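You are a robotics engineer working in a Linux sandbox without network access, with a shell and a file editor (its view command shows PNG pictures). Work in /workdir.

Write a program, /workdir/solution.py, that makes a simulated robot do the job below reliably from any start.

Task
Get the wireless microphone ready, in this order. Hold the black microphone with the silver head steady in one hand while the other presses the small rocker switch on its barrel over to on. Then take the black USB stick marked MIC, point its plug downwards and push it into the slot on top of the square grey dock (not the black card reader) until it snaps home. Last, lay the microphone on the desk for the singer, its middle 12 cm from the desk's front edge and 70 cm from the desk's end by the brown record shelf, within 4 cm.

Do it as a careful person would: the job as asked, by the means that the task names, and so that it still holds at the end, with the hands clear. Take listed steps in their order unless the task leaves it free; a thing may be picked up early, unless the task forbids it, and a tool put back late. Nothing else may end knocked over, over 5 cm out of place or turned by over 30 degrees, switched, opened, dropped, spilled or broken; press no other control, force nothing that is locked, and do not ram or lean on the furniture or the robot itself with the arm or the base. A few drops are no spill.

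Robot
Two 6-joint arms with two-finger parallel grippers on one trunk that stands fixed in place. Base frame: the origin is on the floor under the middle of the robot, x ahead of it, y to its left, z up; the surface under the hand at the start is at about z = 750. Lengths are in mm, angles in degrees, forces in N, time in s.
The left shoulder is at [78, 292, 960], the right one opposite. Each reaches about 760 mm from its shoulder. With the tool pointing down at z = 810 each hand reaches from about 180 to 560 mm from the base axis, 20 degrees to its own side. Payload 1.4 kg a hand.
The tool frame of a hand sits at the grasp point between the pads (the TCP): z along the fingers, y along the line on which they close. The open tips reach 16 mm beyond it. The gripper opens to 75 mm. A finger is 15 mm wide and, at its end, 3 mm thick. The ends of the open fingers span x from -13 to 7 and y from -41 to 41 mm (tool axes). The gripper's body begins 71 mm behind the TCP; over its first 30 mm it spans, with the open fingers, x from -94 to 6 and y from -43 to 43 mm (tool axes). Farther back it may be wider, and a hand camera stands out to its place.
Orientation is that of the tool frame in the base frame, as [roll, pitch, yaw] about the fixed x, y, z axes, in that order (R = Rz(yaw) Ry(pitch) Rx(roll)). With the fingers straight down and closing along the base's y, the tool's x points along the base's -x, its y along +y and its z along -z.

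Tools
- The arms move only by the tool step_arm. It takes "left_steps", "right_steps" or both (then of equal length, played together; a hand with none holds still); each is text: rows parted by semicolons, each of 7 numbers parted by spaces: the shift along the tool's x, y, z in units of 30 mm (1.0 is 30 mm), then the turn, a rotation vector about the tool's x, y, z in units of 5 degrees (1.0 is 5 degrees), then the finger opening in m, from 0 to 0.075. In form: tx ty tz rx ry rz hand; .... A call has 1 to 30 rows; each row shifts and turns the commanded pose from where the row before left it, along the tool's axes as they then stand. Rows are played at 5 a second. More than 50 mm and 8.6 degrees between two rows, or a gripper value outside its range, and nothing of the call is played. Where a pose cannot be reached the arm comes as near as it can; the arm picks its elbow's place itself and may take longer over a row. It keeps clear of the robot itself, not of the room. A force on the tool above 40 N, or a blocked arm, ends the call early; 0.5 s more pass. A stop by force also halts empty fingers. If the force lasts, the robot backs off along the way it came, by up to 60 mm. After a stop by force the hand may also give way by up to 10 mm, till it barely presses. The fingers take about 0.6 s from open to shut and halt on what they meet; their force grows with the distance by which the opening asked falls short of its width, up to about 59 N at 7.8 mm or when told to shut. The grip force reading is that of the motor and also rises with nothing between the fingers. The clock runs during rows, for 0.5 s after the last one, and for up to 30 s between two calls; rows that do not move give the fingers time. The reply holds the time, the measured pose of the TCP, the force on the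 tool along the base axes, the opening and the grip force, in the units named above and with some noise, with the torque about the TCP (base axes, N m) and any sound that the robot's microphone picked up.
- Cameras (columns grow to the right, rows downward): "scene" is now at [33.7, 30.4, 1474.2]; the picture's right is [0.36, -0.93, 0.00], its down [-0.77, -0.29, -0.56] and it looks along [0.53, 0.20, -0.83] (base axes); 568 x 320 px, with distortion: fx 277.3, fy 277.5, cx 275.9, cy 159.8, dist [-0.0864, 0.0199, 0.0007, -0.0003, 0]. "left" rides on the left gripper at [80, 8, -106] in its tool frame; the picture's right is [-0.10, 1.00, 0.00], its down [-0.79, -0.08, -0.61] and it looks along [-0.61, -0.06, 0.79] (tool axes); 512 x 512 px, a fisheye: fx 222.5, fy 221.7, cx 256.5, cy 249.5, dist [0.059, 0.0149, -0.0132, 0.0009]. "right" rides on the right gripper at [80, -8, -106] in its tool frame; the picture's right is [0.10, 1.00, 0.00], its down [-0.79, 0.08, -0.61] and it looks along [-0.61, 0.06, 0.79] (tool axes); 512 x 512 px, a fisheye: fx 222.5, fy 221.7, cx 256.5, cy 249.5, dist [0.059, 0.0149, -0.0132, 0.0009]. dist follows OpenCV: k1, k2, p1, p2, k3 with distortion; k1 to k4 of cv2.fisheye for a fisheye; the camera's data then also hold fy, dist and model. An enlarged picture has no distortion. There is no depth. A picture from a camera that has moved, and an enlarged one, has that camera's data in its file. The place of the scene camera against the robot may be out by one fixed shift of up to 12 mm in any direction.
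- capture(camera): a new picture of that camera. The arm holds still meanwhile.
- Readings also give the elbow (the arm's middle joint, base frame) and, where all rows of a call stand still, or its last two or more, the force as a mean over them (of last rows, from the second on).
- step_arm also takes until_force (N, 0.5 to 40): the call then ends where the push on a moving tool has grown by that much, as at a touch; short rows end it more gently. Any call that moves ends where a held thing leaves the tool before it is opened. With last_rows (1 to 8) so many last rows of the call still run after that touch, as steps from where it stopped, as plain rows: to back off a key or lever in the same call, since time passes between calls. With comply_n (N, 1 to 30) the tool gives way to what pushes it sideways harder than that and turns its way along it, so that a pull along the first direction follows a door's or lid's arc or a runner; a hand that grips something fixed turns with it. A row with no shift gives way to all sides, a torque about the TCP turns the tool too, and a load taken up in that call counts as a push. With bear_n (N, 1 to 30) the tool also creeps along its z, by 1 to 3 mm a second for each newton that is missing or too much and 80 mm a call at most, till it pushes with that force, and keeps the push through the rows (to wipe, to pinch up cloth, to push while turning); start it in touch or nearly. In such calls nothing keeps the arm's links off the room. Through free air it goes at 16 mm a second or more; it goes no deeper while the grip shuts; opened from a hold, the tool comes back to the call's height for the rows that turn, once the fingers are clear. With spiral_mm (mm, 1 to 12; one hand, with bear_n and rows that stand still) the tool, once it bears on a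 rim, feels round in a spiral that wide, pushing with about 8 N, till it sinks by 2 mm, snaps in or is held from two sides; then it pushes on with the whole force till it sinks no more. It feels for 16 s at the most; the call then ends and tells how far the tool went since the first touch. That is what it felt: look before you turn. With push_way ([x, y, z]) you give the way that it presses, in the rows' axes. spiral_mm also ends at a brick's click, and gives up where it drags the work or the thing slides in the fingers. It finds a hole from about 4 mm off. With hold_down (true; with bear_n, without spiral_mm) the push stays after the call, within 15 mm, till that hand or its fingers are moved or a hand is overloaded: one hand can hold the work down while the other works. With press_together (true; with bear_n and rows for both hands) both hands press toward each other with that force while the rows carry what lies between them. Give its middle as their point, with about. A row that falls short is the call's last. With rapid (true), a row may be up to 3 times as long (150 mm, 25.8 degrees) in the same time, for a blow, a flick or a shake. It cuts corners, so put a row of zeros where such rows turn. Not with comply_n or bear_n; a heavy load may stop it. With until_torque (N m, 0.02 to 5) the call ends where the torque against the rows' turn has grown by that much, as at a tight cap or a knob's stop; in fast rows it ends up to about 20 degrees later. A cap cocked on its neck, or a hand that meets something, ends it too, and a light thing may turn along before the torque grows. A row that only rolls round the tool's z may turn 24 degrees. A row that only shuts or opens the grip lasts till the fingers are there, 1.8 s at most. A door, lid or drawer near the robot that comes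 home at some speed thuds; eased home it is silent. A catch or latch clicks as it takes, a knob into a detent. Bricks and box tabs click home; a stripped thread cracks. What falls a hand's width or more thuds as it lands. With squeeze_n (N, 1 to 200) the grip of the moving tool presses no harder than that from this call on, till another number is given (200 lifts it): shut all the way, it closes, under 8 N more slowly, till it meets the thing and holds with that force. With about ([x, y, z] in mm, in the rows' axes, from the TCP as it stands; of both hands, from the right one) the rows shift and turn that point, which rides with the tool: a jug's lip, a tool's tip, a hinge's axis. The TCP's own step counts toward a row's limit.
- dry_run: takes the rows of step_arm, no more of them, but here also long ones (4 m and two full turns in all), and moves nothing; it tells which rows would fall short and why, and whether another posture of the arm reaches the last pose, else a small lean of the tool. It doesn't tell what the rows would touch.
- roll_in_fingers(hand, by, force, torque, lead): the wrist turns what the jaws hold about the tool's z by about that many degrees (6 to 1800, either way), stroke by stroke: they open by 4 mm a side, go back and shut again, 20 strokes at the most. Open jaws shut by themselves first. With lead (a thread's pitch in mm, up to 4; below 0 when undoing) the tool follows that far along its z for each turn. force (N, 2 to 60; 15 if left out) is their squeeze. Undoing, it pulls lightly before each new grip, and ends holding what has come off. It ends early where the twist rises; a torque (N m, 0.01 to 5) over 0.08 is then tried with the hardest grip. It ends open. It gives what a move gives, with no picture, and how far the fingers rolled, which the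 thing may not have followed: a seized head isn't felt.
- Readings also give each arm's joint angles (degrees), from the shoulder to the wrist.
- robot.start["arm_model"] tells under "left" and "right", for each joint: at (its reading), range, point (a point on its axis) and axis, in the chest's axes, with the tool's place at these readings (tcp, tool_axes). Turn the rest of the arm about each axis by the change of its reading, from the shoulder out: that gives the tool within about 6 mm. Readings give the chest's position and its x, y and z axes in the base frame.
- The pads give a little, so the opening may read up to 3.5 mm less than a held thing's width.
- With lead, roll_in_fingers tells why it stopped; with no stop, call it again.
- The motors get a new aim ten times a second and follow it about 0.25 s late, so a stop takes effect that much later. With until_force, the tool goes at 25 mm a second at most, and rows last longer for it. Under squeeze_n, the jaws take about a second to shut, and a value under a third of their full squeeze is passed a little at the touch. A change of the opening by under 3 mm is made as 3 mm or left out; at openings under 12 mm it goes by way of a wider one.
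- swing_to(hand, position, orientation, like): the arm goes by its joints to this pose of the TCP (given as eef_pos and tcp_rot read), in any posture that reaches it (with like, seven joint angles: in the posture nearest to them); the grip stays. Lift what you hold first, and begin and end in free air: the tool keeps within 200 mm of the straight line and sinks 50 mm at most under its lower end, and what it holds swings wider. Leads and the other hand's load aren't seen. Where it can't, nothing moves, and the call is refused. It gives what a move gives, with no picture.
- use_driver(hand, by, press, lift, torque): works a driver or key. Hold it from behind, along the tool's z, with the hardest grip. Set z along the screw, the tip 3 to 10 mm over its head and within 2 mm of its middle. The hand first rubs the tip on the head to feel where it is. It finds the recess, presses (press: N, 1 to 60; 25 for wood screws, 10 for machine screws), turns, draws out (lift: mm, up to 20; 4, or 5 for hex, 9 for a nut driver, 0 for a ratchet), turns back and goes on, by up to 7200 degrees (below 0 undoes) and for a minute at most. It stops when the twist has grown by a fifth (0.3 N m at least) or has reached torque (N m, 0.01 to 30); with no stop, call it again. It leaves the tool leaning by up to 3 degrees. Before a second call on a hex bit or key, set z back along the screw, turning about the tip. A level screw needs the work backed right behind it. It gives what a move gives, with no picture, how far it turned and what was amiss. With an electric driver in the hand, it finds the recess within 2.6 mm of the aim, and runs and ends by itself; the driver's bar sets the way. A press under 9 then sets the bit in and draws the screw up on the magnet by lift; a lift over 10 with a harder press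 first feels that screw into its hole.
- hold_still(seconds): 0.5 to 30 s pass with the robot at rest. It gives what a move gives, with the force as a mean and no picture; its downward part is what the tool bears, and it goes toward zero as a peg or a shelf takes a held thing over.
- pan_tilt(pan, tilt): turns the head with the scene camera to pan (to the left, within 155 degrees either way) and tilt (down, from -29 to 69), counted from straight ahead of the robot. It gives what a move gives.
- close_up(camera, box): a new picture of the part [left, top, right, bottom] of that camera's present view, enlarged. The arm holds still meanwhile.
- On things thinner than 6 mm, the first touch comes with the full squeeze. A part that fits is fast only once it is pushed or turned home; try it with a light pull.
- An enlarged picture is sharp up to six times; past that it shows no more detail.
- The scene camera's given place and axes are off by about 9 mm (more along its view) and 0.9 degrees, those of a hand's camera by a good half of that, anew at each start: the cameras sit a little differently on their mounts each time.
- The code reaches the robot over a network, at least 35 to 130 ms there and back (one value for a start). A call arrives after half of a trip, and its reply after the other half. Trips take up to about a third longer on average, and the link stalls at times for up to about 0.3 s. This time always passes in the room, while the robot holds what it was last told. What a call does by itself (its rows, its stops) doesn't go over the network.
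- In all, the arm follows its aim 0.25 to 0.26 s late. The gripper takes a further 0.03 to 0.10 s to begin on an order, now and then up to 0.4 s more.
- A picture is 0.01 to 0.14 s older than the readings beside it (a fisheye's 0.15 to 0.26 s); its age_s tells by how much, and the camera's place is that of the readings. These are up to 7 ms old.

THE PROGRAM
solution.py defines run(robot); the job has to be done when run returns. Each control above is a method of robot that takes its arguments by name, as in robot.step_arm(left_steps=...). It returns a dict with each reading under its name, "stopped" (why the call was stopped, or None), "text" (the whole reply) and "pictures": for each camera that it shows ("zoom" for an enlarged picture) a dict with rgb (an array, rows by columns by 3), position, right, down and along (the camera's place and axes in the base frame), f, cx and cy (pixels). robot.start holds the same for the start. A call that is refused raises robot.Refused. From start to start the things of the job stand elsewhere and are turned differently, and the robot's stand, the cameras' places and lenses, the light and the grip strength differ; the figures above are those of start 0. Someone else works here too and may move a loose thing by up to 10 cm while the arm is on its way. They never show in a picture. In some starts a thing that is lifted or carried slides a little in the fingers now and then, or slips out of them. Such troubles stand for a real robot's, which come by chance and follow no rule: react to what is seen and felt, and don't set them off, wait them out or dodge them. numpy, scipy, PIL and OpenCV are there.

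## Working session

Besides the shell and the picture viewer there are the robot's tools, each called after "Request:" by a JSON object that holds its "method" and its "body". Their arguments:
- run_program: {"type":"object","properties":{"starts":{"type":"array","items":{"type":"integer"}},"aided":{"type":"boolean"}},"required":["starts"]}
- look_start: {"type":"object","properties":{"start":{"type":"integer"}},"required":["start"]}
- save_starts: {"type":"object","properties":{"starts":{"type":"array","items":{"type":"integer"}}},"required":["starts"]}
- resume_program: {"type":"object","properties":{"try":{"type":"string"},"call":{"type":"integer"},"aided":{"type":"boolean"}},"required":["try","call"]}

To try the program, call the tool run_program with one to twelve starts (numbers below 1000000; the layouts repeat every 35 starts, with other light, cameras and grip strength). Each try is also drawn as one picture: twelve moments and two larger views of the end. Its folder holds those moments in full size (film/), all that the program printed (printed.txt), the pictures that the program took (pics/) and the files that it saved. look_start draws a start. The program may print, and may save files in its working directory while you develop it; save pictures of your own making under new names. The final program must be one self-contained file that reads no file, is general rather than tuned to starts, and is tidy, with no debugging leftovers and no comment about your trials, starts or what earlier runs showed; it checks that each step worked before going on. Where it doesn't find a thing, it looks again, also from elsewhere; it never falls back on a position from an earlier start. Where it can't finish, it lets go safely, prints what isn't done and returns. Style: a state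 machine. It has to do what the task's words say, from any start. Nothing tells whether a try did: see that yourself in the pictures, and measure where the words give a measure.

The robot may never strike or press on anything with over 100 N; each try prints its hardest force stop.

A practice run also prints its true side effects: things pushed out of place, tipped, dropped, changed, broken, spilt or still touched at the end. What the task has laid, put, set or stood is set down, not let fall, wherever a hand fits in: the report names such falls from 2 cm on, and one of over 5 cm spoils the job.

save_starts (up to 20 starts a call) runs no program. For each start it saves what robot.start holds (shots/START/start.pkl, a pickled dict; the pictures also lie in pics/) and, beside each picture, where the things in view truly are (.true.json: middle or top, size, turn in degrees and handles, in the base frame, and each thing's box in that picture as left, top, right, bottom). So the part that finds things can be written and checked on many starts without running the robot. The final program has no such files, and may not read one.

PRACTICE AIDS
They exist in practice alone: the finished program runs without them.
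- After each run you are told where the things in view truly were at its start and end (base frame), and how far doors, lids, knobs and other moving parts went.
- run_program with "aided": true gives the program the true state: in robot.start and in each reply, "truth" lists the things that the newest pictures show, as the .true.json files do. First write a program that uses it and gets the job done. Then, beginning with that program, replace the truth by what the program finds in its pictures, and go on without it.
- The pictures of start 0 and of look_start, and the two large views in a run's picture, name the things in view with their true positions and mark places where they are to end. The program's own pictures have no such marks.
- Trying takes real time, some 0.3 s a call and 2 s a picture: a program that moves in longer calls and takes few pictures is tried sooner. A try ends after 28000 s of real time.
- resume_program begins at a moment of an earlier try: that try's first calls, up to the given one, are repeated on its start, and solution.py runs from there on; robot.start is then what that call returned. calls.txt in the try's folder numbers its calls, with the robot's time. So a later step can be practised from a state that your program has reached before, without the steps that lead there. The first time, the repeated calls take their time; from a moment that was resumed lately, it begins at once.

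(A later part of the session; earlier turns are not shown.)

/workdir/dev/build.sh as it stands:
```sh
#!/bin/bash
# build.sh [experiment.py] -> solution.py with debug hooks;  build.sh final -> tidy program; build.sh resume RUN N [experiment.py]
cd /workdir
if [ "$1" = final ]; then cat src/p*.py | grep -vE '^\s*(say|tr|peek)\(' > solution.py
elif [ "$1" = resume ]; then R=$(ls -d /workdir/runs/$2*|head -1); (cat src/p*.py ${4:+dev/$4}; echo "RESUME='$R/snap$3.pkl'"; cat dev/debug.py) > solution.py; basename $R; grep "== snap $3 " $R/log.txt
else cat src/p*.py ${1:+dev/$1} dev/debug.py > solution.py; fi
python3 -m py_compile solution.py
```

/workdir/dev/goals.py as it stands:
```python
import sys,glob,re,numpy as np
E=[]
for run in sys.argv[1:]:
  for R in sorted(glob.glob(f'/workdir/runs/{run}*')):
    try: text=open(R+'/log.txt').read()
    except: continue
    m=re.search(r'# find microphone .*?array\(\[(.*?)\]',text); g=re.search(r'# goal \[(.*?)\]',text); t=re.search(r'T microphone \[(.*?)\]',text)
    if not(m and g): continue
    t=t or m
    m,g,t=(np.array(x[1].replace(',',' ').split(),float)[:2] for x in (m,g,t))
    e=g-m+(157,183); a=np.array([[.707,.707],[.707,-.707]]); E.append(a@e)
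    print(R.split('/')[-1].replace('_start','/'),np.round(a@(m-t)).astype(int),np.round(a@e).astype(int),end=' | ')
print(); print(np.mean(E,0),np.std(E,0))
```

```bash
cd /workdir && for s in 102_start213 101_start1077 101_start1054 101_start1058; do echo $s; grep -E '^# (find microphone|scale|miss)' runs/$s/log.txt | cut -c1-120; grep -m1 '^# goal' runs/$s/log.txt; done; python3 dev/goals.py 093 095 096 099 101 102 | tail -1
```

```text
102_start213
# find microphone [550. 137. 750.] 0.89 (array([539. , 112.8, 771.5]), -69, 0)
# scale 1.0122019585212645
# find microphone [539.  112.8 771.5] 0.93 (array([541.6, 116.4, 771.5]), -70, 0)
# find microphone [541.6 116.4 771.5] 0.92 (array([541.7, 116.4, 771.5]), -70, 0)
# find microphone [541.7 116.4 771.5] 0.94 (array([541.8, 116.4, 771.5]), -70, 0)
# miss [-152.9 -180.    -0. ]
# find microphone [388.9 -63.6 771.5] 0.96 (array([399.2, -59.1, 771.5]), -70, 0)
# miss [-10.4  -4.5  -0. ]
# goal [388.9 -63.6 750. ]
101_start1077
# find microphone [ 847. -520.  750.] 0.41 (array([ 757. , -525.3,  771.5]), 47, 0)
# find microphone [499. 155. 750.] 0.86 (array([490.3, 131. , 771.5]), -68, 0)
# scale 0.9952216217435875
# find microphone [522.3  46.1 771.5] 0.89 (array([490.3, 131.1, 771.5]), -68, 0)
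# find microphone [490.3 131.1 771.5] 0.89 (array([491.2, 133.7, 771.5]), -69, 0)
# find microphone [491.2 133.7 771.5] 0.88 (array([490.9, 134.6, 771.5]), -69, 0)
# find microphone [490.9 134.6 771.5] 0.9 (array([491.4, 134. , 771.5]), -69, 0)
# miss [-146.7 -181.4   -0. ]
# find microphone [410.3 115.6 771.5] 0.92 (array([490.9, 134.3, 771.5]), -69, 0)
# miss [-146.2 -181.7   -0. ]
# find microphone [344.7 -47.5 771.5] 0.82 (array([356. , -49.9, 771.5]), -69, 0)
# miss [-11.3   2.4  -0. ]
# goal [344.7 -47.5 750. ]
101_start1054
# find microphone [574. 146. 750.] 0.93 (array([559.8, 122. , 771.5]), -68, 0)
# scale 1.0294744912701594
# find microphone [581.7 161.4 771.5] 0.93 (array([555.6, 121.9, 771.5]), -68, 0)
# find microphone [555.6 121.9 771.5] 0.93 (array([555.5, 122.1, 771.5]), -68, 0)
# find microphone [555.5 122.1 771.5] 0.92 (array([555.4, 122.2, 771.5]), -68, 0)
# miss [-158.8 -195.1   -0. ]
# find microphone [463.5 133.3 771.5] 0.52 (array([556.4, 122.9, 771.5]), -68, 0)
# find microphone [568. 146. 750.] 0.93 (array([555.5, 122. , 771.5]), -68, 0)
# miss [-158.9 -195.    -0. ]
# find microphone [396.6 -73.  771.5] 0.95 (array([385.8, -76.8, 771.5]), -68, 0)
# miss [10.8  3.9 -0. ]
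# goal [396.6 -73.  750. ]
101_start1058
# find microphone [571.  89. 750.] 0.93 (array([558.4,  67. , 771.5]), -68, 0)
# scale 1.021283637467019
# find microphone [588.7  68.9 771.5] 0.93 (array([557.2,  67.2, 771.5]), -70, 0)
# find microphone [557.2  67.2 771.5] 0.93 (array([554.6,  69.9, 771.5]), -69, 0)
# find microphone [554.6  69.9 771.5] 0.92 (array([554.5,  70. , 771.5]), -69, 0)
# find microphone [554.5  70.  771.5] 0.93 (array([554.5,  70. , 771.5]), -69, 0)
# find microphone [554.5  70.  771.5] 0.92 (array([554.6,  69.9, 771.5]), -69, 0)
# miss [-160.7 -195.    -0. ]
# find microphone [521.3  50.5 771.5] 0.9 (array([554.7,  70. , 771.5]), -69, 0)
# miss [-160.8 -195.2   -0. ]
# find microphone [ 393.9 -125.2  771.5] 0.93 (array([ 395.1, -136. ,  771.5]), -69, 0)
# miss [-1.2 10.8 -0. ]
# goal [ 393.9 -125.2  750. ]
[ 11.25566094 -28.31424531] [ 59.99403275 137.15288019]
```

```bash
cd /workdir && cp -r src src_ctx17b; dev/build.sh
```

```text
(no output)
```

Request:
{"method": "run_program", "body": {"starts": [222,223,224,225,226,227,228,229,230,231,232,233]}}

```text
start 222: the program ran to its end; ended at 333 s after 213 calls; force stops 0; side effects: none; picture: runs/104_start222/film.png
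truly, at the start (base frame, mm): wireless microphone middle [487.0, 137.0, 772.0], turned -135.0 degrees; microphone switch middle [481.0, 159.0, 787.0], turned to -10.0 degrees (shut -10.0, open 10.0); usb dock middle [545.0, -43.0, 764.0], turned -39.0 degrees; pitch wheel middle [347.0, -368.0, 790.0], turned to -0.0 degrees (shut -40.0, open 40.0); octave down button middle [390.0, -409.0, 807.0], slid to -0.0 (shut 0.0, open 2.0); modulation wheel middle [326.0, -389.0, 790.0], turned to -0.0 degrees (shut 0.0, open 80.0); octave up button middle [369.0, -431.0, 807.0], slid to -0.0 (shut 0.0, open 2.0); volume slider middle [303.0, -412.0, 813.0], slid to 22.0 (shut 0.0, open 44.0); midi keyboard power switch middle [347.0, -454.0, 808.0], turned to 10.0 degrees (shut -10.0, open 10.0); usb stick middle [526.0, -316.0, 754.0], turned -73.0 degrees; first octave c key middle [287.0, -442.0, 799.0], turned to -0.0 degrees (shut 0.0, open 3.0); usb stick middle [510.0, -204.0, 754.0], turned -65.0 degrees; usb stick middle [546.0, -270.0, 754.0], turned -35.0 degrees; first octave c sharp key middle [302.0, -473.0, 804.0], turned to -0.0 degrees (shut 0.0, open 3.0); usb stick middle [550.0, -224.0, 754.0], turned -57.0 degrees; first octave d key middle [270.0, -462.0, 799.0], turned to -0.0 degrees (shut 0.0, open 3.0)
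truly, at the end (base frame, mm): wireless microphone middle [341.0, -44.0, 772.0], turned -135.0 degrees; microphone switch middle [335.0, -22.0, 787.0], turned to 10.0 degrees (shut -10.0, open 10.0); usb dock middle [552.0, -45.0, 764.0], turned -36.0 degrees; first octave f sharp key middle [253.0, -524.0, 804.0], turned to -0.0 degrees (shut 0.0, open 3.0); first octave g sharp key middle [234.0, -544.0, 804.0], turned to -0.0 degrees (shut 0.0, open 3.0); first octave g key middle [220.0, -512.0, 799.0], turned to -0.0 degrees (shut 0.0, open 3.0); first octave f key middle [236.0, -493.0, 799.0], turned to -0.0 degrees (shut 0.0, open 3.0); first octave a sharp key middle [215.0, -564.0, 804.0], turned to -0.0 degrees (shut 0.0, open 3.0); first octave a key middle [202.0, -531.0, 799.0], turned to -0.0 degrees (shut 0.0, open 3.0); first octave d sharp key middle [282.0, -494.0, 804.0], turned to -0.0 degrees (shut 0.0, open 3.0); first octave e key middle [251.0, -480.0, 799.0], turned to -0.0 degrees (shut 0.0, open 3.0); first octave b key middle [183.0, -548.0, 799.0], turned to -0.0 degrees (shut 0.0, open 3.0); first octave d key middle [270.0, -462.0, 799.0], turned to -0.0 degrees (shut 0.0, open 3.0); first octave c sharp key middle [302.0, -473.0, 804.0], turned to -0.0 degrees (shut 0.0, open 3.0); second octave c key middle [171.0, -563.0, 799.0], turned to -0.0 degrees (shut 0.0, open 3.0); second octave c sharp key middle [186.0, -594.0, 804.0], turned to -0.0 degrees (shut 0.0, open 3.0)
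truly, parts that move: microphone switch turns from -10 (shut) to 10 (open) degrees: -10 at the start, -10 to 10 on the way, 10 at the end; pitch wheel turns from -40 (shut) to 40 (open) degrees: -0 at the start, -0 to -0 on the way, -0 at the end; octave down button slides from 0 (shut) to 2 (open) mm: -0 at the start, -0 to -0 on the way, -0 at the end; modulation wheel turns from 0 (shut) to 80 (open) degrees: -0 at the start, -0 to -0 on the way, -0 at the end; octave up button slides from 0 (shut) to 2 (open) mm: -0 at the start, -0 to -0 on the way, -0 at the end; volume slider slides from 0 (shut) to 44 (open) mm: 22 at the start, 22 to 22 on the way, 22 at the end; midi keyboard power switch turns from -10 (shut) to 10 (open) degrees: 10 at the start, 10 to 10 on the way, 10 at the end; first octave c key turns from 0 (shut) to 3 (open) degrees: -0 at the start, -0 to -0 on the way, -0 at the end
done: switch the microphone on
done: plug the MIC stick into the dock
done: lay the microphone at the singer's place

start 223: the program ran to its end; ended at 388 s after 242 calls; force stops 0; side effects: none; picture: runs/104_start223/film.png
truly, at the start (base frame, mm): wireless microphone middle [522.0, 30.0, 772.0], turned -135.0 degrees; usb dock middle [593.0, -175.0, 766.0], turned 63.0 degrees; microphone receiver middle [410.0, -85.0, 754.0], turned -135.0 degrees; usb stick middle [545.0, -310.0, 754.0], turned -65.0 degrees
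truly, at the end (base frame, mm): wireless microphone middle [363.0, -145.0, 772.0], turned -137.0 degrees; microphone switch middle [358.0, -123.0, 787.0], turned to 10.0 degrees (shut -10.0, open 10.0); usb dock middle [592.0, -169.0, 766.0], turned 66.0 degrees; desk front top [138.0, -421.0, 750.0], turned -135.0 degrees; volume slider middle [338.0, -518.0, 813.0], slid to 22.0 (shut 0.0, open 44.0); first octave d key middle [305.0, -568.0, 799.0], turned to -0.0 degrees (shut 0.0, open 3.0); first octave e key middle [286.0, -586.0, 799.0], turned to -0.0 degrees (shut 0.0, open 3.0); first octave c key middle [322.0, -548.0, 799.0], turned to -0.0 degrees (shut 0.0, open 3.0); first octave f key middle [272.0, -599.0, 799.0], turned to -0.0 degrees (shut 0.0, open 3.0); first octave g key middle [255.0, -618.0, 799.0], turned to -0.0 degrees (shut 0.0, open 3.0); first octave d sharp key middle [318.0, -600.0, 804.0], turned to -0.0 degrees (shut 0.0, open 3.0); first octave c sharp key middle [338.0, -579.0, 804.0], turned to -0.0 degrees (shut 0.0, open 3.0); first octave f sharp key middle [289.0, -630.0, 804.0], turned to -0.0 degrees (shut 0.0, open 3.0); first octave a key middle [237.0, -637.0, 799.0], turned to -0.0 degrees (shut 0.0, open 3.0); modulation wheel middle [361.0, -495.0, 790.0], turned to -0.0 degrees (shut 0.0, open 80.0); first octave g sharp key middle [270.0, -650.0, 804.0], turned to -0.0 degrees (shut 0.0, open 3.0)
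truly, parts that move: volume slider slides from 0 (shut) to 44 (open) mm: 22 at the start, 22 to 22 on the way, 22 at the end; first octave d key turns from 0 (shut) to 3 (open) degrees: -0 at the start, -0 to -0 on the way, -0 at the end; first octave e key turns from 0 (shut) to 3 (open) degrees: -0 at the start, -0 to -0 on the way, -0 at the end; first octave c key turns from 0 (shut) to 3 (open) degrees: -0 at the start, -0 to -0 on the way, -0 at the end; first octave f key turns from 0 (shut) to 3 (open) degrees: -0 at the start, -0 to -0 on the way, -0 at the end; first octave g key turns from 0 (shut) to 3 (open) degrees: -0 at the start, -0 to -0 on the way, -0 at the end; first octave d sharp key turns from 0 (shut) to 3 (open) degrees: -0 at the start, -0 to -0 on the way, -0 at the end; first octave c sharp key turns from 0 (shut) to 3 (open) degrees: -0 at the start, -0 to -0 on the way, -0 at the end
done: switch the microphone on
done: plug the MIC stick into the dock
done: lay the microphone at the singer's place

start 224: the program ran to its end; ended at 396 s after 257 calls; force stops 0; side effects: none; picture: runs/104_start224/film.png
truly, at the start (base frame, mm): wireless microphone middle [487.0, 66.0, 772.0], turned -135.0 degrees; usb dock middle [554.0, -121.0, 764.0], turned -4.0 degrees; microphone receiver middle [375.0, -49.0, 754.0], turned -135.0 degrees; usb stick middle [510.0, -275.0, 754.0], turned -65.0 degrees; pitch wheel middle [347.0, -438.0, 790.0], turned to -0.0 degrees (shut -40.0, open 40.0); modulation wheel middle [326.0, -460.0, 790.0], turned to -0.0 degrees (shut 0.0, open 80.0); card reader middle [587.0, -21.0, 763.0], turned -135.0 degrees; volume slider middle [303.0, -482.0, 813.0], slid to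 22.0 (shut 0.0, open 44.0); usb stick middle [550.0, -295.0, 754.0], turned -57.0 degrees
truly, at the end (base frame, mm): wireless microphone middle [325.0, -124.0, 772.0], turned -130.0 degrees; microphone switch middle [317.0, -102.0, 787.0], turned to 10.0 degrees (shut -10.0, open 10.0); usb dock middle [545.0, -121.0, 764.0], turned -7.0 degrees; volume slider middle [303.0, -482.0, 813.0], slid to 22.0 (shut 0.0, open 44.0); first octave d key middle [270.0, -532.0, 799.0], turned to -0.0 degrees (shut 0.0, open 3.0); first octave e key middle [251.0, -550.0, 799.0], turned to -0.0 degrees (shut 0.0, open 3.0); first octave c key middle [287.0, -513.0, 799.0], turned to -0.0 degrees (shut 0.0, open 3.0); first octave f key middle [236.0, -563.0, 799.0], turned to -0.0 degrees (shut 0.0, open 3.0); first octave d sharp key middle [282.0, -564.0, 804.0], turned to -0.0 degrees (shut 0.0, open 3.0); first octave c sharp key middle [302.0, -544.0, 804.0], turned to -0.0 degrees (shut 0.0, open 3.0); first octave g key middle [220.0, -583.0, 799.0], turned to -0.0 degrees (shut 0.0, open 3.0); first octave f sharp key middle [253.0, -595.0, 804.0], turned to -0.0 degrees (shut 0.0, open 3.0); midi keyboard power switch middle [347.0, -525.0, 808.0], turned to 10.0 degrees (shut -10.0, open 10.0); first octave g sharp key middle [234.0, -615.0, 804.0], turned to -0.0 degrees (shut 0.0, open 3.0); first octave a key middle [202.0, -601.0, 799.0], turned to -0.0 degrees (shut 0.0, open 3.0); modulation wheel middle [326.0, -460.0, 790.0], turned to -0.0 degrees (shut 0.0, open 80.0)
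truly, parts that move: pitch wheel turns from -40 (shut) to 40 (open) degrees: -0 at the start, -0 to -0 on the way, -0 at the end; modulation wheel turns from 0 (shut) to 80 (open) degrees: -0 at the start, -0 to -0 on the way, -0 at the end; volume slider slides from 0 (shut) to 44 (open) mm: 22 at the start, 22 to 22 on the way, 22 at the end; first octave d key turns from 0 (shut) to 3 (open) degrees: -0 at the start, -0 to -0 on the way, -0 at the end; first octave e key turns from 0 (shut) to 3 (open) degrees: -0 at the start, -0 to -0 on the way, -0 at the end; first octave c key turns from 0 (shut) to 3 (open) degrees: -0 at the start, -0 to -0 on the way, -0 at the end; first octave f key turns from 0 (shut) to 3 (open) degrees: -0 at the start, -0 to -0 on the way, -0 at the end; first octave d sharp key turns from 0 (shut) to 3 (open) degrees: -0 at the start, -0 to -0 on the way, -0 at the end
done: switch the microphone on
done: plug the MIC stick into the dock
done: lay the microphone at the singer's place

start 225: the program ran to its end; ended at 258 s after 160 calls; force stops 0; side effects: none; picture: runs/104_start225/film.png
truly, at the start (base frame, mm): wireless microphone middle [522.0, 101.0, 772.0], turned -135.0 degrees; microphone switch middle [516.0, 124.0, 787.0], turned to -10.0 degrees (shut -10.0, open 10.0); usb dock middle [604.0, -103.0, 766.0], turned 90.0 degrees; pitch wheel middle [382.0, -403.0, 790.0], turned to -0.0 degrees (shut -40.0, open 40.0); modulation wheel middle [361.0, -425.0, 790.0], turned to -0.0 degrees (shut 0.0, open 80.0); octave down button middle [425.0, -445.0, 807.0], slid to -0.0 (shut 0.0, open 2.0); volume slider middle [338.0, -447.0, 813.0], slid to 22.0 (shut 0.0, open 44.0); octave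 up button middle [405.0, -466.0, 807.0], slid to -0.0 (shut 0.0, open 2.0); usb stick middle [545.0, -240.0, 754.0], turned -65.0 degrees; midi keyboard power switch middle [382.0, -489.0, 808.0], turned to 10.0 degrees (shut -10.0, open 10.0); first octave c key middle [322.0, -477.0, 799.0], turned to -0.0 degrees (shut 0.0, open 3.0); usb stick middle [561.0, -351.0, 754.0], turned -73.0 degrees; usb stick middle [582.0, -306.0, 754.0], turned -35.0 degrees; usb stick middle [585.0, -259.0, 754.0], turned -57.0 degrees; first octave c sharp key middle [338.0, -508.0, 804.0], turned to -0.0 degrees (shut 0.0, open 3.0); first octave d key middle [305.0, -497.0, 799.0], turned to -0.0 degrees (shut 0.0, open 3.0)
truly, at the end (base frame, mm): wireless microphone middle [364.0, -86.0, 772.0], turned -137.0 degrees; microphone switch middle [359.0, -64.0, 787.0], turned to 10.0 degrees (shut -10.0, open 10.0); usb dock middle [604.0, -107.0, 766.0], turned 89.0 degrees; first octave f key middle [272.0, -528.0, 799.0], turned to -0.0 degrees (shut 0.0, open 3.0); first octave g key middle [255.0, -547.0, 799.0], turned to -0.0 degrees (shut 0.0, open 3.0); first octave e key middle [286.0, -515.0, 799.0], turned to -0.0 degrees (shut 0.0, open 3.0); first octave a key middle [237.0, -566.0, 799.0], turned to -0.0 degrees (shut 0.0, open 3.0); first octave f sharp key middle [289.0, -559.0, 804.0], turned to -0.0 degrees (shut 0.0, open 3.0); first octave d key middle [305.0, -497.0, 799.0], turned to -0.0 degrees (shut 0.0, open 3.0); first octave g sharp key middle [270.0, -579.0, 804.0], turned to -0.0 degrees (shut 0.0, open 3.0); first octave d sharp key middle [318.0, -529.0, 804.0], turned to -0.0 degrees (shut 0.0, open 3.0); first octave b key middle [219.0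, -584.0, 799.0], turned to -0.0 degrees (shut 0.0, open 3.0); volume slider middle [338.0, -447.0, 813.0], slid to 22.0 (shut 0.0, open 44.0); first octave a sharp key middle [251.0, -599.0, 804.0], turned to -0.0 degrees (shut 0.0, open 3.0); first octave c key middle [322.0, -477.0, 799.0], turned to -0.0 degrees (shut 0.0, open 3.0); first octave c sharp key middle [338.0, -508.0, 804.0], turned to -0.0 degrees (shut 0.0, open 3.0)
truly, parts that move: microphone switch turns from -10 (shut) to 10 (open) degrees: -10 at the start, -10 to 10 on the way, 10 at the end; pitch wheel turns from -40 (shut) to 40 (open) degrees: -0 at the start, -0 to -0 on the way, -0 at the end; modulation wheel turns from 0 (shut) to 80 (open) degrees: -0 at the start, -0 to -0 on the way, -0 at the end; octave down button slides from 0 (shut) to 2 (open) mm: -0 at the start, -0 to -0 on the way, -0 at the end; volume slider slides from 0 (shut) to 44 (open) mm: 22 at the start, 22 to 22 on the way, 22 at the end; octave up button slides from 0 (shut) to 2 (open) mm: -0 at the start, -0 to -0 on the way, -0 at the end; midi keyboard power switch turns from -10 (shut) to 10 (open) degrees: 10 at the start, 10 to 10 on the way, 10 at the end; first octave c key turns from 0 (shut) to 3 (open) degrees: -0 at the start, -0 to -0 on the way, -0 at the end
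done: switch the microphone on
done: plug the MIC stick into the dock
done: lay the microphone at the singer's place

start 226: the program ran to its end; ended at 506 s after 293 calls; force stops 0; side effects: none; picture: runs/104_start226/film.png
truly, at the start (base frame, mm): wireless microphone middle [557.0, 137.0, 772.0], turned -135.0 degrees; microphone switch middle [552.0, 159.0, 787.0], turned to -10.0 degrees (shut -10.0, open 10.0); usb dock middle [620.0, -54.0, 764.0], turned -90.0 degrees; pitch wheel middle [417.0, -368.0, 790.0], turned to -0.0 degrees (shut -40.0, open 40.0); modulation wheel middle [396.0, -389.0, 790.0], turned to -0.0 degrees (shut 0.0, open 80.0); volume slider middle [374.0, -412.0, 813.0], slid to 22.0 (shut 0.0, open 44.0); octave down button middle [461.0, -409.0, 807.0], slid to -0.0 (shut 0.0, open 2.0); octave up button middle [440.0, -431.0, 807.0], slid to -0.0 (shut 0.0, open 2.0); first octave c key middle [358.0, -442.0, 799.0], turned to -0.0 degrees (shut 0.0, open 3.0); midi keyboard power switch middle [418.0, -454.0, 808.0], turned to 10.0 degrees (shut -10.0, open 10.0); first octave d key middle [341.0, -462.0, 799.0], turned to -0.0 degrees (shut 0.0, open 3.0); first octave c sharp key middle [373.0, -473.0, 804.0], turned to -0.0 degrees (shut 0.0, open 3.0); first octave e key middle [322.0, -480.0, 799.0], turned to -0.0 degrees (shut 0.0, open 3.0); first octave d sharp key middle [353.0, -494.0, 804.0], turned to -0.0 degrees (shut 0.0, open 3.0); first octave f key middle [307.0, -493.0, 799.0], turned to -0.0 degrees (shut 0.0, open 3.0); usb stick middle [597.0, -316.0, 754.0], turned -73.0 degrees
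truly, at the end (base frame, mm): wireless microphone middle [405.0, -48.0, 772.0], turned 24.0 degrees; microphone switch middle [386.0, -33.0, 786.0], turned to 10.0 degrees (shut -10.0, open 10.0); usb dock middle [623.0, -60.0, 764.0], turned -89.0 degrees; desk front top [173.0, -315.0, 750.0], turned -135.0 degrees; first octave b key middle [254.0, -548.0, 799.0], turned to -0.0 degrees (shut 0.0, open 3.0); first octave a key middle [273.0, -531.0, 799.0], turned to -0.0 degrees (shut 0.0, open 3.0); second octave c key middle [242.0, -563.0, 799.0], turned to -0.0 degrees (shut 0.0, open 3.0); first octave g key middle [291.0, -512.0, 799.0], turned to -0.0 degrees (shut 0.0, open 3.0); first octave a sharp key middle [286.0, -564.0, 804.0], turned to -0.0 degrees (shut 0.0, open 3.0); first octave g sharp key middle [305.0, -544.0, 804.0], turned to -0.0 degrees (shut 0.0, open 3.0); first octave f key middle [307.0, -493.0, 799.0], turned to -0.0 degrees (shut 0.0, open 3.0); second octave d key middle [224.0, -583.0, 799.0], turned to -0.0 degrees (shut 0.0, open 3.0); second octave c sharp key middle [257.0, -594.0, 804.0], turned to -0.0 degrees (shut 0.0, open 3.0); first octave f sharp key middle [324.0, -524.0, 804.0], turned to -0.0 degrees (shut 0.0, open 3.0); first octave e key middle [322.0, -480.0, 799.0], turned to -0.0 degrees (shut 0.0, open 3.0); second octave e key middle [205.0, -601.0, 799.0], turned to -0.0 degrees (shut 0.0, open 3.0)
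truly, parts that move: microphone switch turns from -10 (shut) to 10 (open) degrees: -10 at the start, -10 to 10 on the way, 10 at the end; pitch wheel turns from -40 (shut) to 40 (open) degrees: -0 at the start, -0 to -0 on the way, -0 at the end; modulation wheel turns from 0 (shut) to 80 (open) degrees: -0 at the start, -0 to -0 on the way, -0 at the end; volume slider slides from 0 (shut) to 44 (open) mm: 22 at the start, 22 to 22 on the way, 22 at the end; octave down button slides from 0 (shut) to 2 (open) mm: -0 at the start, -0 to -0 on the way, -0 at the end; octave up button slides from 0 (shut) to 2 (open) mm: -0 at the start, -0 to -0 on the way, -0 at the end; first octave c key turns from 0 (shut) to 3 (open) degrees: -0 at the start, -0 to -0 on the way, -0 at the end; midi keyboard power switch turns from -10 (shut) to 10 (open) degrees: 10 at the start, 10 to 10 on the way, 10 at the end
offer_mic: a move fell short: stopped in row 13 (left hand): the held thing left the tool; the commanded pose is now the measured one
done: switch the microphone on
done: plug the MIC stick into the dock
done: lay the microphone at the singer's place

start 227: the program ran to its end; ended at 363 s after 231 calls; force stops 0; side effects: none; picture: runs/104_start227/film.png
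truly, at the start (base frame, mm): wireless microphone middle [522.0, 101.0, 772.0], turned -135.0 degrees; microphone switch middle [516.0, 124.0, 787.0], turned to -10.0 degrees (shut -10.0, open 10.0); usb dock middle [599.0, -108.0, 767.0], turned 18.0 degrees; pitch wheel middle [382.0, -403.0, 790.0], turned to -0.0 degrees (shut -40.0, open 40.0); modulation wheel middle [361.0, -425.0, 790.0], turned to -0.0 degrees (shut 0.0, open 80.0); octave down button middle [425.0, -445.0, 807.0], slid to -0.0 (shut 0.0, open 2.0); volume slider middle [338.0, -447.0, 813.0], slid to 22.0 (shut 0.0, open 44.0); octave up button middle [405.0, -466.0, 807.0], slid to -0.0 (shut 0.0, open 2.0); midi keyboard power switch middle [382.0, -489.0, 808.0], turned to 10.0 degrees (shut -10.0, open 10.0); usb stick middle [545.0, -240.0, 754.0], turned -65.0 degrees; first octave c key middle [322.0, -477.0, 799.0], turned to -0.0 degrees (shut 0.0, open 3.0); usb stick middle [561.0, -351.0, 754.0], turned -73.0 degrees; usb stick middle [582.0, -306.0, 754.0], turned -35.0 degrees; first octave c sharp key middle [338.0, -508.0, 804.0], turned to -0.0 degrees (shut 0.0, open 3.0); usb stick middle [585.0, -259.0, 754.0], turned -57.0 degrees; first octave d key middle [305.0, -497.0, 799.0], turned to -0.0 degrees (shut 0.0, open 3.0)
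truly, at the end (base frame, mm): wireless microphone middle [382.0, -68.0, 772.0], turned -130.0 degrees; microphone switch middle [375.0, -46.0, 788.0], turned to 10.0 degrees (shut -10.0, open 10.0); usb dock middle [604.0, -104.0, 766.0], turned 25.0 degrees; first octave f key middle [272.0, -528.0, 799.0], turned to -0.0 degrees (shut 0.0, open 3.0); first octave g key middle [255.0, -547.0, 799.0], turned to -0.0 degrees (shut 0.0, open 3.0); first octave e key middle [286.0, -515.0, 799.0], turned to -0.0 degrees (shut 0.0, open 3.0); first octave a key middle [237.0, -566.0, 799.0], turned to -0.0 degrees (shut 0.0, open 3.0); first octave f sharp key middle [289.0, -559.0, 804.0], turned to -0.0 degrees (shut 0.0, open 3.0); first octave g sharp key middle [270.0, -579.0, 804.0], turned to -0.0 degrees (shut 0.0, open 3.0); first octave d key middle [305.0, -497.0, 799.0], turned to -0.0 degrees (shut 0.0, open 3.0); first octave b key middle [219.0, -584.0, 799.0], turned to -0.0 degrees (shut 0.0, open 3.0); first octave d sharp key middle [318.0, -529.0, 804.0], turned to -0.0 degrees (shut 0.0, open 3.0); first octave a sharp key middle [251.0, -599.0, 804.0], turned to -0.0 degrees (shut 0.0, open 3.0); volume slider middle [338.0, -447.0, 813.0], slid to 22.0 (shut 0.0, open 44.0); second octave c key middle [206.0, -598.0, 799.0], turned to -0.0 degrees (shut 0.0, open 3.0); first octave c key middle [322.0, -477.0, 799.0], turned to -0.0 degrees (shut 0.0, open 3.0)
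truly, parts that move: microphone switch turns from -10 (shut) to 10 (open) degrees: -10 at the start, -10 to 10 on the way, 10 at the end; pitch wheel turns from -40 (shut) to 40 (open) degrees: -0 at the start, -0 to -0 on the way, -0 at the end; modulation wheel turns from 0 (shut) to 80 (open) degrees: -0 at the start, -0 to -0 on the way, -0 at the end; octave down button slides from 0 (shut) to 2 (open) mm: -0 at the start, -0 to -0 on the way, -0 at the end; volume slider slides from 0 (shut) to 44 (open) mm: 22 at the start, 22 to 22 on the way, 22 at the end; octave up button slides from 0 (shut) to 2 (open) mm: -0 at the start, -0 to -0 on the way, -0 at the end; midi keyboard power switch turns from -10 (shut) to 10 (open) degrees: 10 at the start, 10 to 10 on the way, 10 at the end; first octave c key turns from 0 (shut) to 3 (open) degrees: -0 at the start, -0 to -0 on the way, -0 at the end
done: switch the microphone on
done: plug the MIC stick into the dock
done: lay the microphone at the singer's place

start 228: the program ran to its end; ended at 389 s after 229 calls; force stops 0; side effects: none; picture: runs/104_start228/film.png
truly, at the start (base frame, mm): wireless microphone middle [557.0, 137.0, 772.0], turned -135.0 degrees; microphone switch middle [552.0, 159.0, 787.0], turned to -10.0 degrees (shut -10.0, open 10.0); usb dock middle [605.0, -49.0, 764.0], turned -61.0 degrees; desk front top [173.0, -315.0, 750.0], turned -135.0 degrees; pitch wheel middle [417.0, -368.0, 790.0], turned to -0.0 degrees (shut -40.0, open 40.0); modulation wheel middle [396.0, -389.0, 790.0], turned to -0.0 degrees (shut 0.0, open 80.0); volume slider middle [374.0, -412.0, 813.0], slid to 22.0 (shut 0.0, open 44.0); octave down button middle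 [461.0, -409.0, 807.0], slid to -0.0 (shut 0.0, open 2.0); octave up button middle [440.0, -431.0, 807.0], slid to -0.0 (shut 0.0, open 2.0); first octave c key middle [358.0, -442.0, 799.0], turned to -0.0 degrees (shut 0.0, open 3.0); midi keyboard power switch middle [418.0, -454.0, 808.0], turned to 10.0 degrees (shut -10.0, open 10.0); first octave d key middle [341.0, -462.0, 799.0], turned to -0.0 degrees (shut 0.0, open 3.0); first octave c sharp key middle [373.0, -473.0, 804.0], turned to -0.0 degrees (shut 0.0, open 3.0); first octave e key middle [322.0, -480.0, 799.0], turned to -0.0 degrees (shut 0.0, open 3.0); first octave d sharp key middle [353.0, -494.0, 804.0], turned to -0.0 degrees (shut 0.0, open 3.0); first octave f key middle [307.0, -493.0, 799.0], turned to -0.0 degrees (shut 0.0, open 3.0)
truly, at the end (base frame, mm): wireless microphone middle [404.0, -54.0, 772.0], turned -134.0 degrees; microphone switch middle [398.0, -32.0, 787.0], turned to 10.0 degrees (shut -10.0, open 10.0); usb dock middle [604.0, -51.0, 764.0], turned -61.0 degrees; desk front top [173.0, -315.0, 750.0], turned -135.0 degrees; first octave a key middle [273.0, -531.0, 799.0], turned to -0.0 degrees (shut 0.0, open 3.0); first octave b key middle [254.0, -548.0, 799.0], turned to -0.0 degrees (shut 0.0, open 3.0); first octave g key middle [291.0, -512.0, 799.0], turned to -0.0 degrees (shut 0.0, open 3.0); second octave c key middle [242.0, -563.0, 799.0], turned to -0.0 degrees (shut 0.0, open 3.0); first octave a sharp key middle [286.0, -564.0, 804.0], turned to -0.0 degrees (shut 0.0, open 3.0); first octave g sharp key middle [305.0, -544.0, 804.0], turned to -0.0 degrees (shut 0.0, open 3.0); first octave f key middle [307.0, -493.0, 799.0], turned to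 -0.0 degrees (shut 0.0, open 3.0); first octave f sharp key middle [324.0, -524.0, 804.0], turned to -0.0 degrees (shut 0.0, open 3.0); second octave d key middle [224.0, -583.0, 799.0], turned to -0.0 degrees (shut 0.0, open 3.0); second octave c sharp key middle [257.0, -594.0, 804.0], turned to -0.0 degrees (shut 0.0, open 3.0); first octave e key middle [322.0, -480.0, 799.0], turned to -0.0 degrees (shut 0.0, open 3.0); second octave e key middle [205.0, -601.0, 799.0], turned to -0.0 degrees (shut 0.0, open 3.0)
truly, parts that move: microphone switch turns from -10 (shut) to 10 (open) degrees: -10 at the start, -10 to 10 on the way, 10 at the end; pitch wheel turns from -40 (shut) to 40 (open) degrees: -0 at the start, -0 to -0 on the way, -0 at the end; modulation wheel turns from 0 (shut) to 80 (open) degrees: -0 at the start, -0 to -0 on the way, -0 at the end; volume slider slides from 0 (shut) to 44 (open) mm: 22 at the start, 22 to 22 on the way, 22 at the end; octave down button slides from 0 (shut) to 2 (open) mm: -0 at the start, -0 to -0 on the way, -0 at the end; octave up button slides from 0 (shut) to 2 (open) mm: -0 at the start, -0 to -0 on the way, -0 at the end; first octave c key turns from 0 (shut) to 3 (open) degrees: -0 at the start, -0 to -0 on the way, -0 at the end; midi keyboard power switch turns from -10 (shut) to 10 (open) degrees: 10 at the start, 10 to 10 on the way, 10 at the end
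done: switch the microphone on
done: plug the MIC stick into the dock
done: lay the microphone at the singer's place

start 229: the program ran to its end; ended at 313 s after 200 calls; force stops 0; side effects: none; picture: runs/104_start229/film.png
truly, at the start (base frame, mm): wireless microphone middle [522.0, 172.0, 772.0], turned -135.0 degrees; microphone switch middle [516.0, 195.0, 787.0], turned to -10.0 degrees (shut -10.0, open 10.0); usb dock middle [574.0, -12.0, 766.0], turned 177.0 degrees; pitch wheel middle [382.0, -332.0, 790.0], turned to -0.0 degrees (shut -40.0, open 40.0); octave down button middle [425.0, -374.0, 807.0], slid to -0.0 (shut 0.0, open 2.0); modulation wheel middle [361.0, -354.0, 790.0], turned to -0.0 degrees (shut 0.0, open 80.0); volume slider middle [338.0, -376.0, 813.0], slid to 22.0 (shut 0.0, open 44.0); octave up button middle [405.0, -396.0, 807.0], slid to -0.0 (shut 0.0, open 2.0); midi keyboard power switch middle [382.0, -419.0, 808.0], turned to 10.0 degrees (shut -10.0, open 10.0); first octave c key middle [322.0, -407.0, 799.0], turned to -0.0 degrees (shut 0.0, open 3.0); first octave c sharp key middle [338.0, -438.0, 804.0], turned to -0.0 degrees (shut 0.0, open 3.0); first octave d key middle [305.0, -426.0, 799.0], turned to -0.0 degrees (shut 0.0, open 3.0); first octave d sharp key middle [318.0, -458.0, 804.0], turned to -0.0 degrees (shut 0.0, open 3.0); first octave e key middle [286.0, -444.0, 799.0], turned to -0.0 degrees (shut 0.0, open 3.0); usb stick middle [561.0, -280.0, 754.0], turned -73.0 degrees; first octave f key middle [272.0, -457.0, 799.0], turned to -0.0 degrees (shut 0.0, open 3.0)
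truly, at the end (base frame, mm): wireless microphone middle [372.0, -11.0, 772.0], turned -136.0 degrees; microphone switch middle [367.0, 12.0, 787.0], turned to 10.0 degrees (shut -10.0, open 10.0); usb dock middle [572.0, -17.0, 766.0], turned 178.0 degrees; first octave a sharp key middle [251.0, -528.0, 804.0], turned to -0.0 degrees (shut 0.0, open 3.0); first octave g sharp key middle [270.0, -508.0, 804.0], turned to -0.0 degrees (shut 0.0, open 3.0); first octave b key middle [219.0, -513.0, 799.0], turned to -0.0 degrees (shut 0.0, open 3.0); first octave a key middle [237.0, -495.0, 799.0], turned to -0.0 degrees (shut 0.0, open 3.0); second octave c sharp key middle [222.0, -559.0, 804.0], turned to -0.0 degrees (shut 0.0, open 3.0); second octave c key middle [206.0, -528.0, 799.0], turned to -0.0 degrees (shut 0.0, open 3.0); first octave g key middle [255.0, -477.0, 799.0], turned to -0.0 degrees (shut 0.0, open 3.0); first octave f sharp key middle [289.0, -489.0, 804.0], turned to -0.0 degrees (shut 0.0, open 3.0); second octave d key middle [189.0, -548.0, 799.0], turned to -0.0 degrees (shut 0.0, open 3.0); second octave d sharp key middle [202.0, -579.0, 804.0], turned to -0.0 degrees (shut 0.0, open 3.0); first octave f key middle [272.0, -457.0, 799.0], turned to -0.0 degrees (shut 0.0, open 3.0); second octave e key middle [170.0, -566.0, 799.0], turned to -0.0 degrees (shut 0.0, open 3.0); first octave e key middle [286.0, -444.0, 799.0], turned to -0.0 degrees (shut 0.0, open 3.0)
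truly, parts that move: microphone switch turns from -10 (shut) to 10 (open) degrees: -10 at the start, -10 to 10 on the way, 10 at the end; pitch wheel turns from -40 (shut) to 40 (open) degrees: -0 at the start, -0 to -0 on the way, -0 at the end; octave down button slides from 0 (shut) to 2 (open) mm: -0 at the start, -0 to -0 on the way, -0 at the end; modulation wheel turns from 0 (shut) to 80 (open) degrees: -0 at the start, -0 to -0 on the way, -0 at the end; volume slider slides from 0 (shut) to 44 (open) mm: 22 at the start, 22 to 22 on the way, 22 at the end; octave up button slides from 0 (shut) to 2 (open) mm: -0 at the start, -0 to -0 on the way, -0 at the end; midi keyboard power switch turns from -10 (shut) to 10 (open) degrees: 10 at the start, 10 to 10 on the way, 10 at the end; first octave c key turns from 0 (shut) to 3 (open) degrees: -0 at the start, -0 to -0 on the way, -0 at the end
done: switch the microphone on
done: plug the MIC stick into the dock
done: lay the microphone at the singer's place

start 230: the program ran to its end; ended at 505 s after 306 calls; force stops 0; side effects: none; picture: runs/104_start230/film.png
truly, at the start (base frame, mm): wireless microphone middle [522.0, 31.0, 772.0], turned -135.0 degrees; usb dock middle [570.0, -195.0, 766.0], turned 29.0 degrees; microphone receiver middle [410.0, -85.0, 754.0], turned -135.0 degrees; pitch wheel middle [382.0, -474.0, 790.0], turned to -0.0 degrees (shut -40.0, open 40.0); reader cord middle [555.0, -125.0, 758.0]; modulation wheel middle [361.0, -495.0, 790.0], turned to -0.0 degrees (shut 0.0, open 80.0); volume slider middle [338.0, -518.0, 813.0], slid to 22.0 (shut 0.0, open 44.0); usb stick middle [545.0, -310.0, 754.0], turned -65.0 degrees; octave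 down button middle [425.0, -515.0, 807.0], slid to -0.0 (shut 0.0, open 2.0); first octave c key middle [323.0, -548.0, 799.0], turned to -0.0 degrees (shut 0.0, open 3.0); octave up button middle [405.0, -537.0, 807.0], slid to -0.0 (shut 0.0, open 2.0); usb stick middle [585.0, -330.0, 754.0], turned -59.0 degrees; first octave d key middle [305.0, -568.0, 799.0], turned to -0.0 degrees (shut 0.0, open 3.0); midi keyboard power switch middle [382.0, -560.0, 808.0], turned to 10.0 degrees (shut -10.0, open 10.0)
truly, at the end (base frame, mm): wireless microphone middle [358.0, -158.0, 772.0], turned -157.0 degrees; microphone switch middle [360.0, -133.0, 786.0], turned to 10.0 degrees (shut -10.0, open 10.0); usb dock middle [572.0, -187.0, 766.0], turned 31.0 degrees; desk front top [138.0, -421.0, 750.0], turned -135.0 degrees; volume slider middle [338.0, -518.0, 813.0], slid to 22.0 (shut 0.0, open 44.0); first octave d key middle [305.0, -568.0, 799.0], turned to -0.0 degrees (shut 0.0, open 3.0); first octave c key middle [323.0, -548.0, 799.0], turned to -0.0 degrees (shut 0.0, open 3.0); first octave e key middle [286.0, -586.0, 799.0], turned to -0.0 degrees (shut 0.0, open 3.0); first octave f key middle [272.0, -599.0, 799.0], turned to -0.0 degrees (shut 0.0, open 3.0); first octave g key middle [255.0, -618.0, 799.0], turned to -0.0 degrees (shut 0.0, open 3.0); first octave c sharp key middle [338.0, -579.0, 804.0], turned to -0.0 degrees (shut 0.0, open 3.0); first octave d sharp key middle [318.0, -600.0, 804.0], turned to -0.0 degrees (shut 0.0, open 3.0); first octave f sharp key middle [289.0, -630.0, 804.0], turned to -0.0 degrees (shut 0.0, open 3.0); first octave a key middle [237.0, -637.0, 799.0], turned to -0.0 degrees (shut 0.0, open 3.0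); modulation wheel middle [361.0, -495.0, 790.0], turned to -0.0 degrees (shut 0.0, open 80.0); first octave g sharp key middle [270.0, -650.0, 804.0], turned to -0.0 degrees (shut 0.0, open 3.0)
truly, parts that move: pitch wheel turns from -40 (shut) to 40 (open) degrees: -0 at the start, -0 to -0 on the way, -0 at the end; modulation wheel turns from 0 (shut) to 80 (open) degrees: -0 at the start, -0 to -0 on the way, -0 at the end; volume slider slides from 0 (shut) to 44 (open) mm: 22 at the start, 22 to 22 on the way, 22 at the end; octave down button slides from 0 (shut) to 2 (open) mm: -0 at the start, -0 to -0 on the way, -0 at the end; first octave c key turns from 0 (shut) to 3 (open) degrees: -0 at the start, -0 to -0 on the way, -0 at the end; octave up button slides from 0 (shut) to 2 (open) mm: -0 at the start, -0 to -0 on the way, -0 at the end; first octave d key turns from 0 (shut) to 3 (open) degrees: -0 at the start, -0 to -0 on the way, -0 at the end; midi keyboard power switch turns from -10 (shut) to 10 (open) degrees: 10 at the start, 10 to 10 on the way, 10 at the end
take_mic: a move fell short: stopped in row 7 (left hand): the held thing left the tool; the commanded pose is now the measured one
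take_mic: a move fell short: stopped in row 5 (left hand): the held thing left the tool; the commanded pose is now the measured one
done: switch the microphone on
done: plug the MIC stick into the dock
done: lay the microphone at the singer's place

start 231: the program ran to its end; ended at 317 s after 206 calls; force stops 0; side effects: none; picture: runs/104_start231/film.png
truly, at the start (base frame, mm): wireless microphone middle [487.0, 137.0, 772.0], turned -135.0 degrees; microphone switch middle [481.0, 159.0, 787.0], turned to -10.0 degrees (shut -10.0, open 10.0); usb dock middle [531.0, -66.0, 764.0], turned -152.0 degrees; pitch wheel middle [347.0, -368.0, 790.0], turned to -0.0 degrees (shut -40.0, open 40.0); octave down button middle [390.0, -409.0, 807.0], slid to -0.0 (shut 0.0, open 2.0); modulation wheel middle [326.0, -389.0, 790.0], turned to -0.0 degrees (shut 0.0, open 80.0); octave up button middle [369.0, -431.0, 807.0], slid to -0.0 (shut 0.0, open 2.0); volume slider middle [303.0, -412.0, 813.0], slid to 22.0 (shut 0.0, open 44.0); midi keyboard power switch middle [347.0, -454.0, 808.0], turned to 10.0 degrees (shut -10.0, open 10.0); usb stick middle [526.0, -316.0, 754.0], turned -73.0 degrees; usb stick middle [510.0, -204.0, 754.0], turned -65.0 degrees; usb stick middle [546.0, -270.0, 754.0], turned -35.0 degrees; first octave c key middle [287.0, -442.0, 799.0], turned to -0.0 degrees (shut 0.0, open 3.0); usb stick middle [550.0, -224.0, 754.0], turned -57.0 degrees; first octave c sharp key middle [302.0, -473.0, 804.0], turned to -0.0 degrees (shut 0.0, open 3.0); first octave d key middle [270.0, -462.0, 799.0], turned to -0.0 degrees (shut 0.0, open 3.0)
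truly, at the end (base frame, mm): wireless microphone middle [320.0, -55.0, 772.0], turned -134.0 degrees; microphone switch middle [314.0, -33.0, 787.0], turned to 10.0 degrees (shut -10.0, open 10.0); usb dock middle [529.0, -64.0, 764.0], turned -153.0 degrees; first octave f sharp key middle [253.0, -524.0, 804.0], turned to -0.0 degrees (shut 0.0, open 3.0); first octave g sharp key middle [234.0, -544.0, 804.0], turned to -0.0 degrees (shut 0.0, open 3.0); first octave f key middle [236.0, -493.0, 799.0], turned to -0.0 degrees (shut 0.0, open 3.0); first octave g key middle [220.0, -512.0, 799.0], turned to -0.0 degrees (shut 0.0, open 3.0); first octave d sharp key middle [282.0, -494.0, 804.0], turned to -0.0 degrees (shut 0.0, open 3.0); first octave e key middle [251.0, -480.0, 799.0], turned to -0.0 degrees (shut 0.0, open 3.0); first octave a key middle [202.0, -531.0, 799.0], turned to -0.0 degrees (shut 0.0, open 3.0); first octave a sharp key middle [215.0, -564.0, 804.0], turned to -0.0 degrees (shut 0.0, open 3.0); first octave d key middle [270.0, -462.0, 799.0], turned to -0.0 degrees (shut 0.0, open 3.0); first octave c sharp key middle [302.0, -473.0, 804.0], turned to -0.0 degrees (shut 0.0, open 3.0); first octave b key middle [183.0, -548.0, 799.0], turned to -0.0 degrees (shut 0.0, open 3.0); first octave c key middle [287.0, -442.0, 799.0], turned to -0.0 degrees (shut 0.0, open 3.0); second octave c key middle [171.0, -563.0, 799.0], turned to -0.0 degrees (shut 0.0, open 3.0)
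truly, parts that move: microphone switch turns from -10 (shut) to 10 (open) degrees: -10 at the start, -10 to 10 on the way, 10 at the end; pitch wheel turns from -40 (shut) to 40 (open) degrees: -0 at the start, -0 to -0 on the way, -0 at the end; octave down button slides from 0 (shut) to 2 (open) mm: -0 at the start, -0 to -0 on the way, -0 at the end; modulation wheel turns from 0 (shut) to 80 (open) degrees: -0 at the start, -0 to -0 on the way, -0 at the end; octave up button slides from 0 (shut) to 2 (open) mm: -0 at the start, -0 to -0 on the way, -0 at the end; volume slider slides from 0 (shut) to 44 (open) mm: 22 at the start, 22 to 22 on the way, 22 at the end; midi keyboard power switch turns from -10 (shut) to 10 (open) degrees: 10 at the start, 10 to 10 on the way, 10 at the end; first octave c key turns from 0 (shut) to 3 (open) degrees: -0 at the start, -0 to -0 on the way, -0 at the end
done: switch the microphone on
done: plug the MIC stick into the dock
done: lay the microphone at the singer's place

start 232: the program ran to its end; ended at 352 s after 226 calls; force stops 0; side effects: none; picture: runs/104_start232/film.png
truly, at the start (base frame, mm): wireless microphone middle [487.0, 137.0, 772.0], turned -135.0 degrees; microphone switch middle [481.0, 159.0, 787.0], turned to -10.0 degrees (shut -10.0, open 10.0); usb dock middle [530.0, -35.0, 766.0], turned 159.0 degrees; pitch wheel middle [347.0, -368.0, 790.0], turned to -0.0 degrees (shut -40.0, open 40.0); octave down button middle [390.0, -409.0, 807.0], slid to -0.0 (shut 0.0, open 2.0); modulation wheel middle [326.0, -389.0, 790.0], turned to -0.0 degrees (shut 0.0, open 80.0); octave up button middle [369.0, -431.0, 807.0], slid to -0.0 (shut 0.0, open 2.0);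 volume slider middle [303.0, -412.0, 813.0], slid to 22.0 (shut 0.0, open 44.0); midi keyboard power switch middle [347.0, -454.0, 808.0], turned to 10.0 degrees (shut -10.0, open 10.0); usb stick middle [526.0, -316.0, 754.0], turned -73.0 degrees; usb stick middle [510.0, -204.0, 754.0], turned -65.0 degrees; usb stick middle [546.0, -270.0, 754.0], turned -35.0 degrees; first octave c key middle [287.0, -442.0, 799.0], turned to -0.0 degrees (shut 0.0, open 3.0); usb stick middle [550.0, -224.0, 754.0], turned -57.0 degrees; first octave c sharp key middle [302.0, -473.0, 804.0], turned to -0.0 degrees (shut 0.0, open 3.0); first octave d key middle [270.0, -462.0, 799.0], turned to -0.0 degrees (shut 0.0, open 3.0)
truly, at the end (base frame, mm): wireless microphone middle [329.0, -44.0, 772.0], turned -42.0 degrees; microphone switch middle [320.0, -23.0, 788.0], turned to 10.0 degrees (shut -10.0, open 10.0); usb dock middle [527.0, -44.0, 766.0], turned 159.0 degrees; first octave f sharp key middle [253.0, -524.0, 804.0], turned to -0.0 degrees (shut 0.0, open 3.0); first octave g sharp key middle [234.0, -544.0, 804.0], turned to -0.0 degrees (shut 0.0, open 3.0); first octave g key middle [220.0, -512.0, 799.0], turned to -0.0 degrees (shut 0.0, open 3.0); first octave f key middle [236.0, -493.0, 799.0], turned to -0.0 degrees (shut 0.0, open 3.0); first octave d sharp key middle [282.0, -494.0, 804.0], turned to -0.0 degrees (shut 0.0, open 3.0); first octave e key middle [251.0, -480.0, 799.0], turned to -0.0 degrees (shut 0.0, open 3.0); first octave a key middle [202.0, -531.0, 799.0], turned to -0.0 degrees (shut 0.0, open 3.0); first octave a sharp key middle [215.0, -564.0, 804.0], turned to -0.0 degrees (shut 0.0, open 3.0); first octave d key middle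 [270.0, -462.0, 799.0], turned to -0.0 degrees (shut 0.0, open 3.0); first octave b key middle [183.0, -548.0, 799.0], turned to -0.0 degrees (shut 0.0, open 3.0); first octave c sharp key middle [302.0, -473.0, 804.0], turned to -0.0 degrees (shut 0.0, open 3.0); second octave c key middle [171.0, -563.0, 799.0], turned to -0.0 degrees (shut 0.0, open 3.0); second octave c sharp key middle [186.0, -594.0, 804.0], turned to -0.0 degrees (shut 0.0, open 3.0)
truly, parts that move: microphone switch turns from -10 (shut) to 10 (open) degrees: -10 at the start, -10 to 10 on the way, 10 at the end; pitch wheel turns from -40 (shut) to 40 (open) degrees: -0 at the start, -0 to -0 on the way, -0 at the end; octave down button slides from 0 (shut) to 2 (open) mm: -0 at the start, -0 to -0 on the way, -0 at the end; modulation wheel turns from 0 (shut) to 80 (open) degrees: -0 at the start, -0 to -0 on the way, -0 at the end; octave up button slides from 0 (shut) to 2 (open) mm: -0 at the start, -0 to -0 on the way, -0 at the end; volume slider slides from 0 (shut) to 44 (open) mm: 22 at the start, 22 to 22 on the way, 22 at the end; midi keyboard power switch turns from -10 (shut) to 10 (open) degrees: 10 at the start, 10 to 10 on the way, 10 at the end; first octave c key turns from 0 (shut) to 3 (open) degrees: -0 at the start, -0 to -0 on the way, -0 at the end
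done: switch the microphone on
done: plug the MIC stick into the dock
done: lay the microphone at the singer's place

start 233: the program ran to its end; ended at 389 s after 232 calls; force stops 0; side effects: none; picture: runs/104_start233/film.png
truly, at the start (base frame, mm): wireless microphone middle [557.0, 66.0, 772.0], turned -135.0 degrees; usb dock middle [609.0, -98.0, 767.0], turned 170.0 degrees; desk front top [173.0, -385.0, 750.0], turned -135.0 degrees; microphone receiver middle [445.0, -49.0, 754.0], turned -135.0 degrees; pitch wheel middle [417.0, -438.0, 790.0], turned to -0.0 degrees (shut -40.0, open 40.0); volume slider middle [374.0, -482.0, 813.0], slid to 22.0 (shut 0.0, open 44.0); modulation wheel middle [396.0, -460.0, 790.0], turned to -0.0 degrees (shut 0.0, open 80.0)
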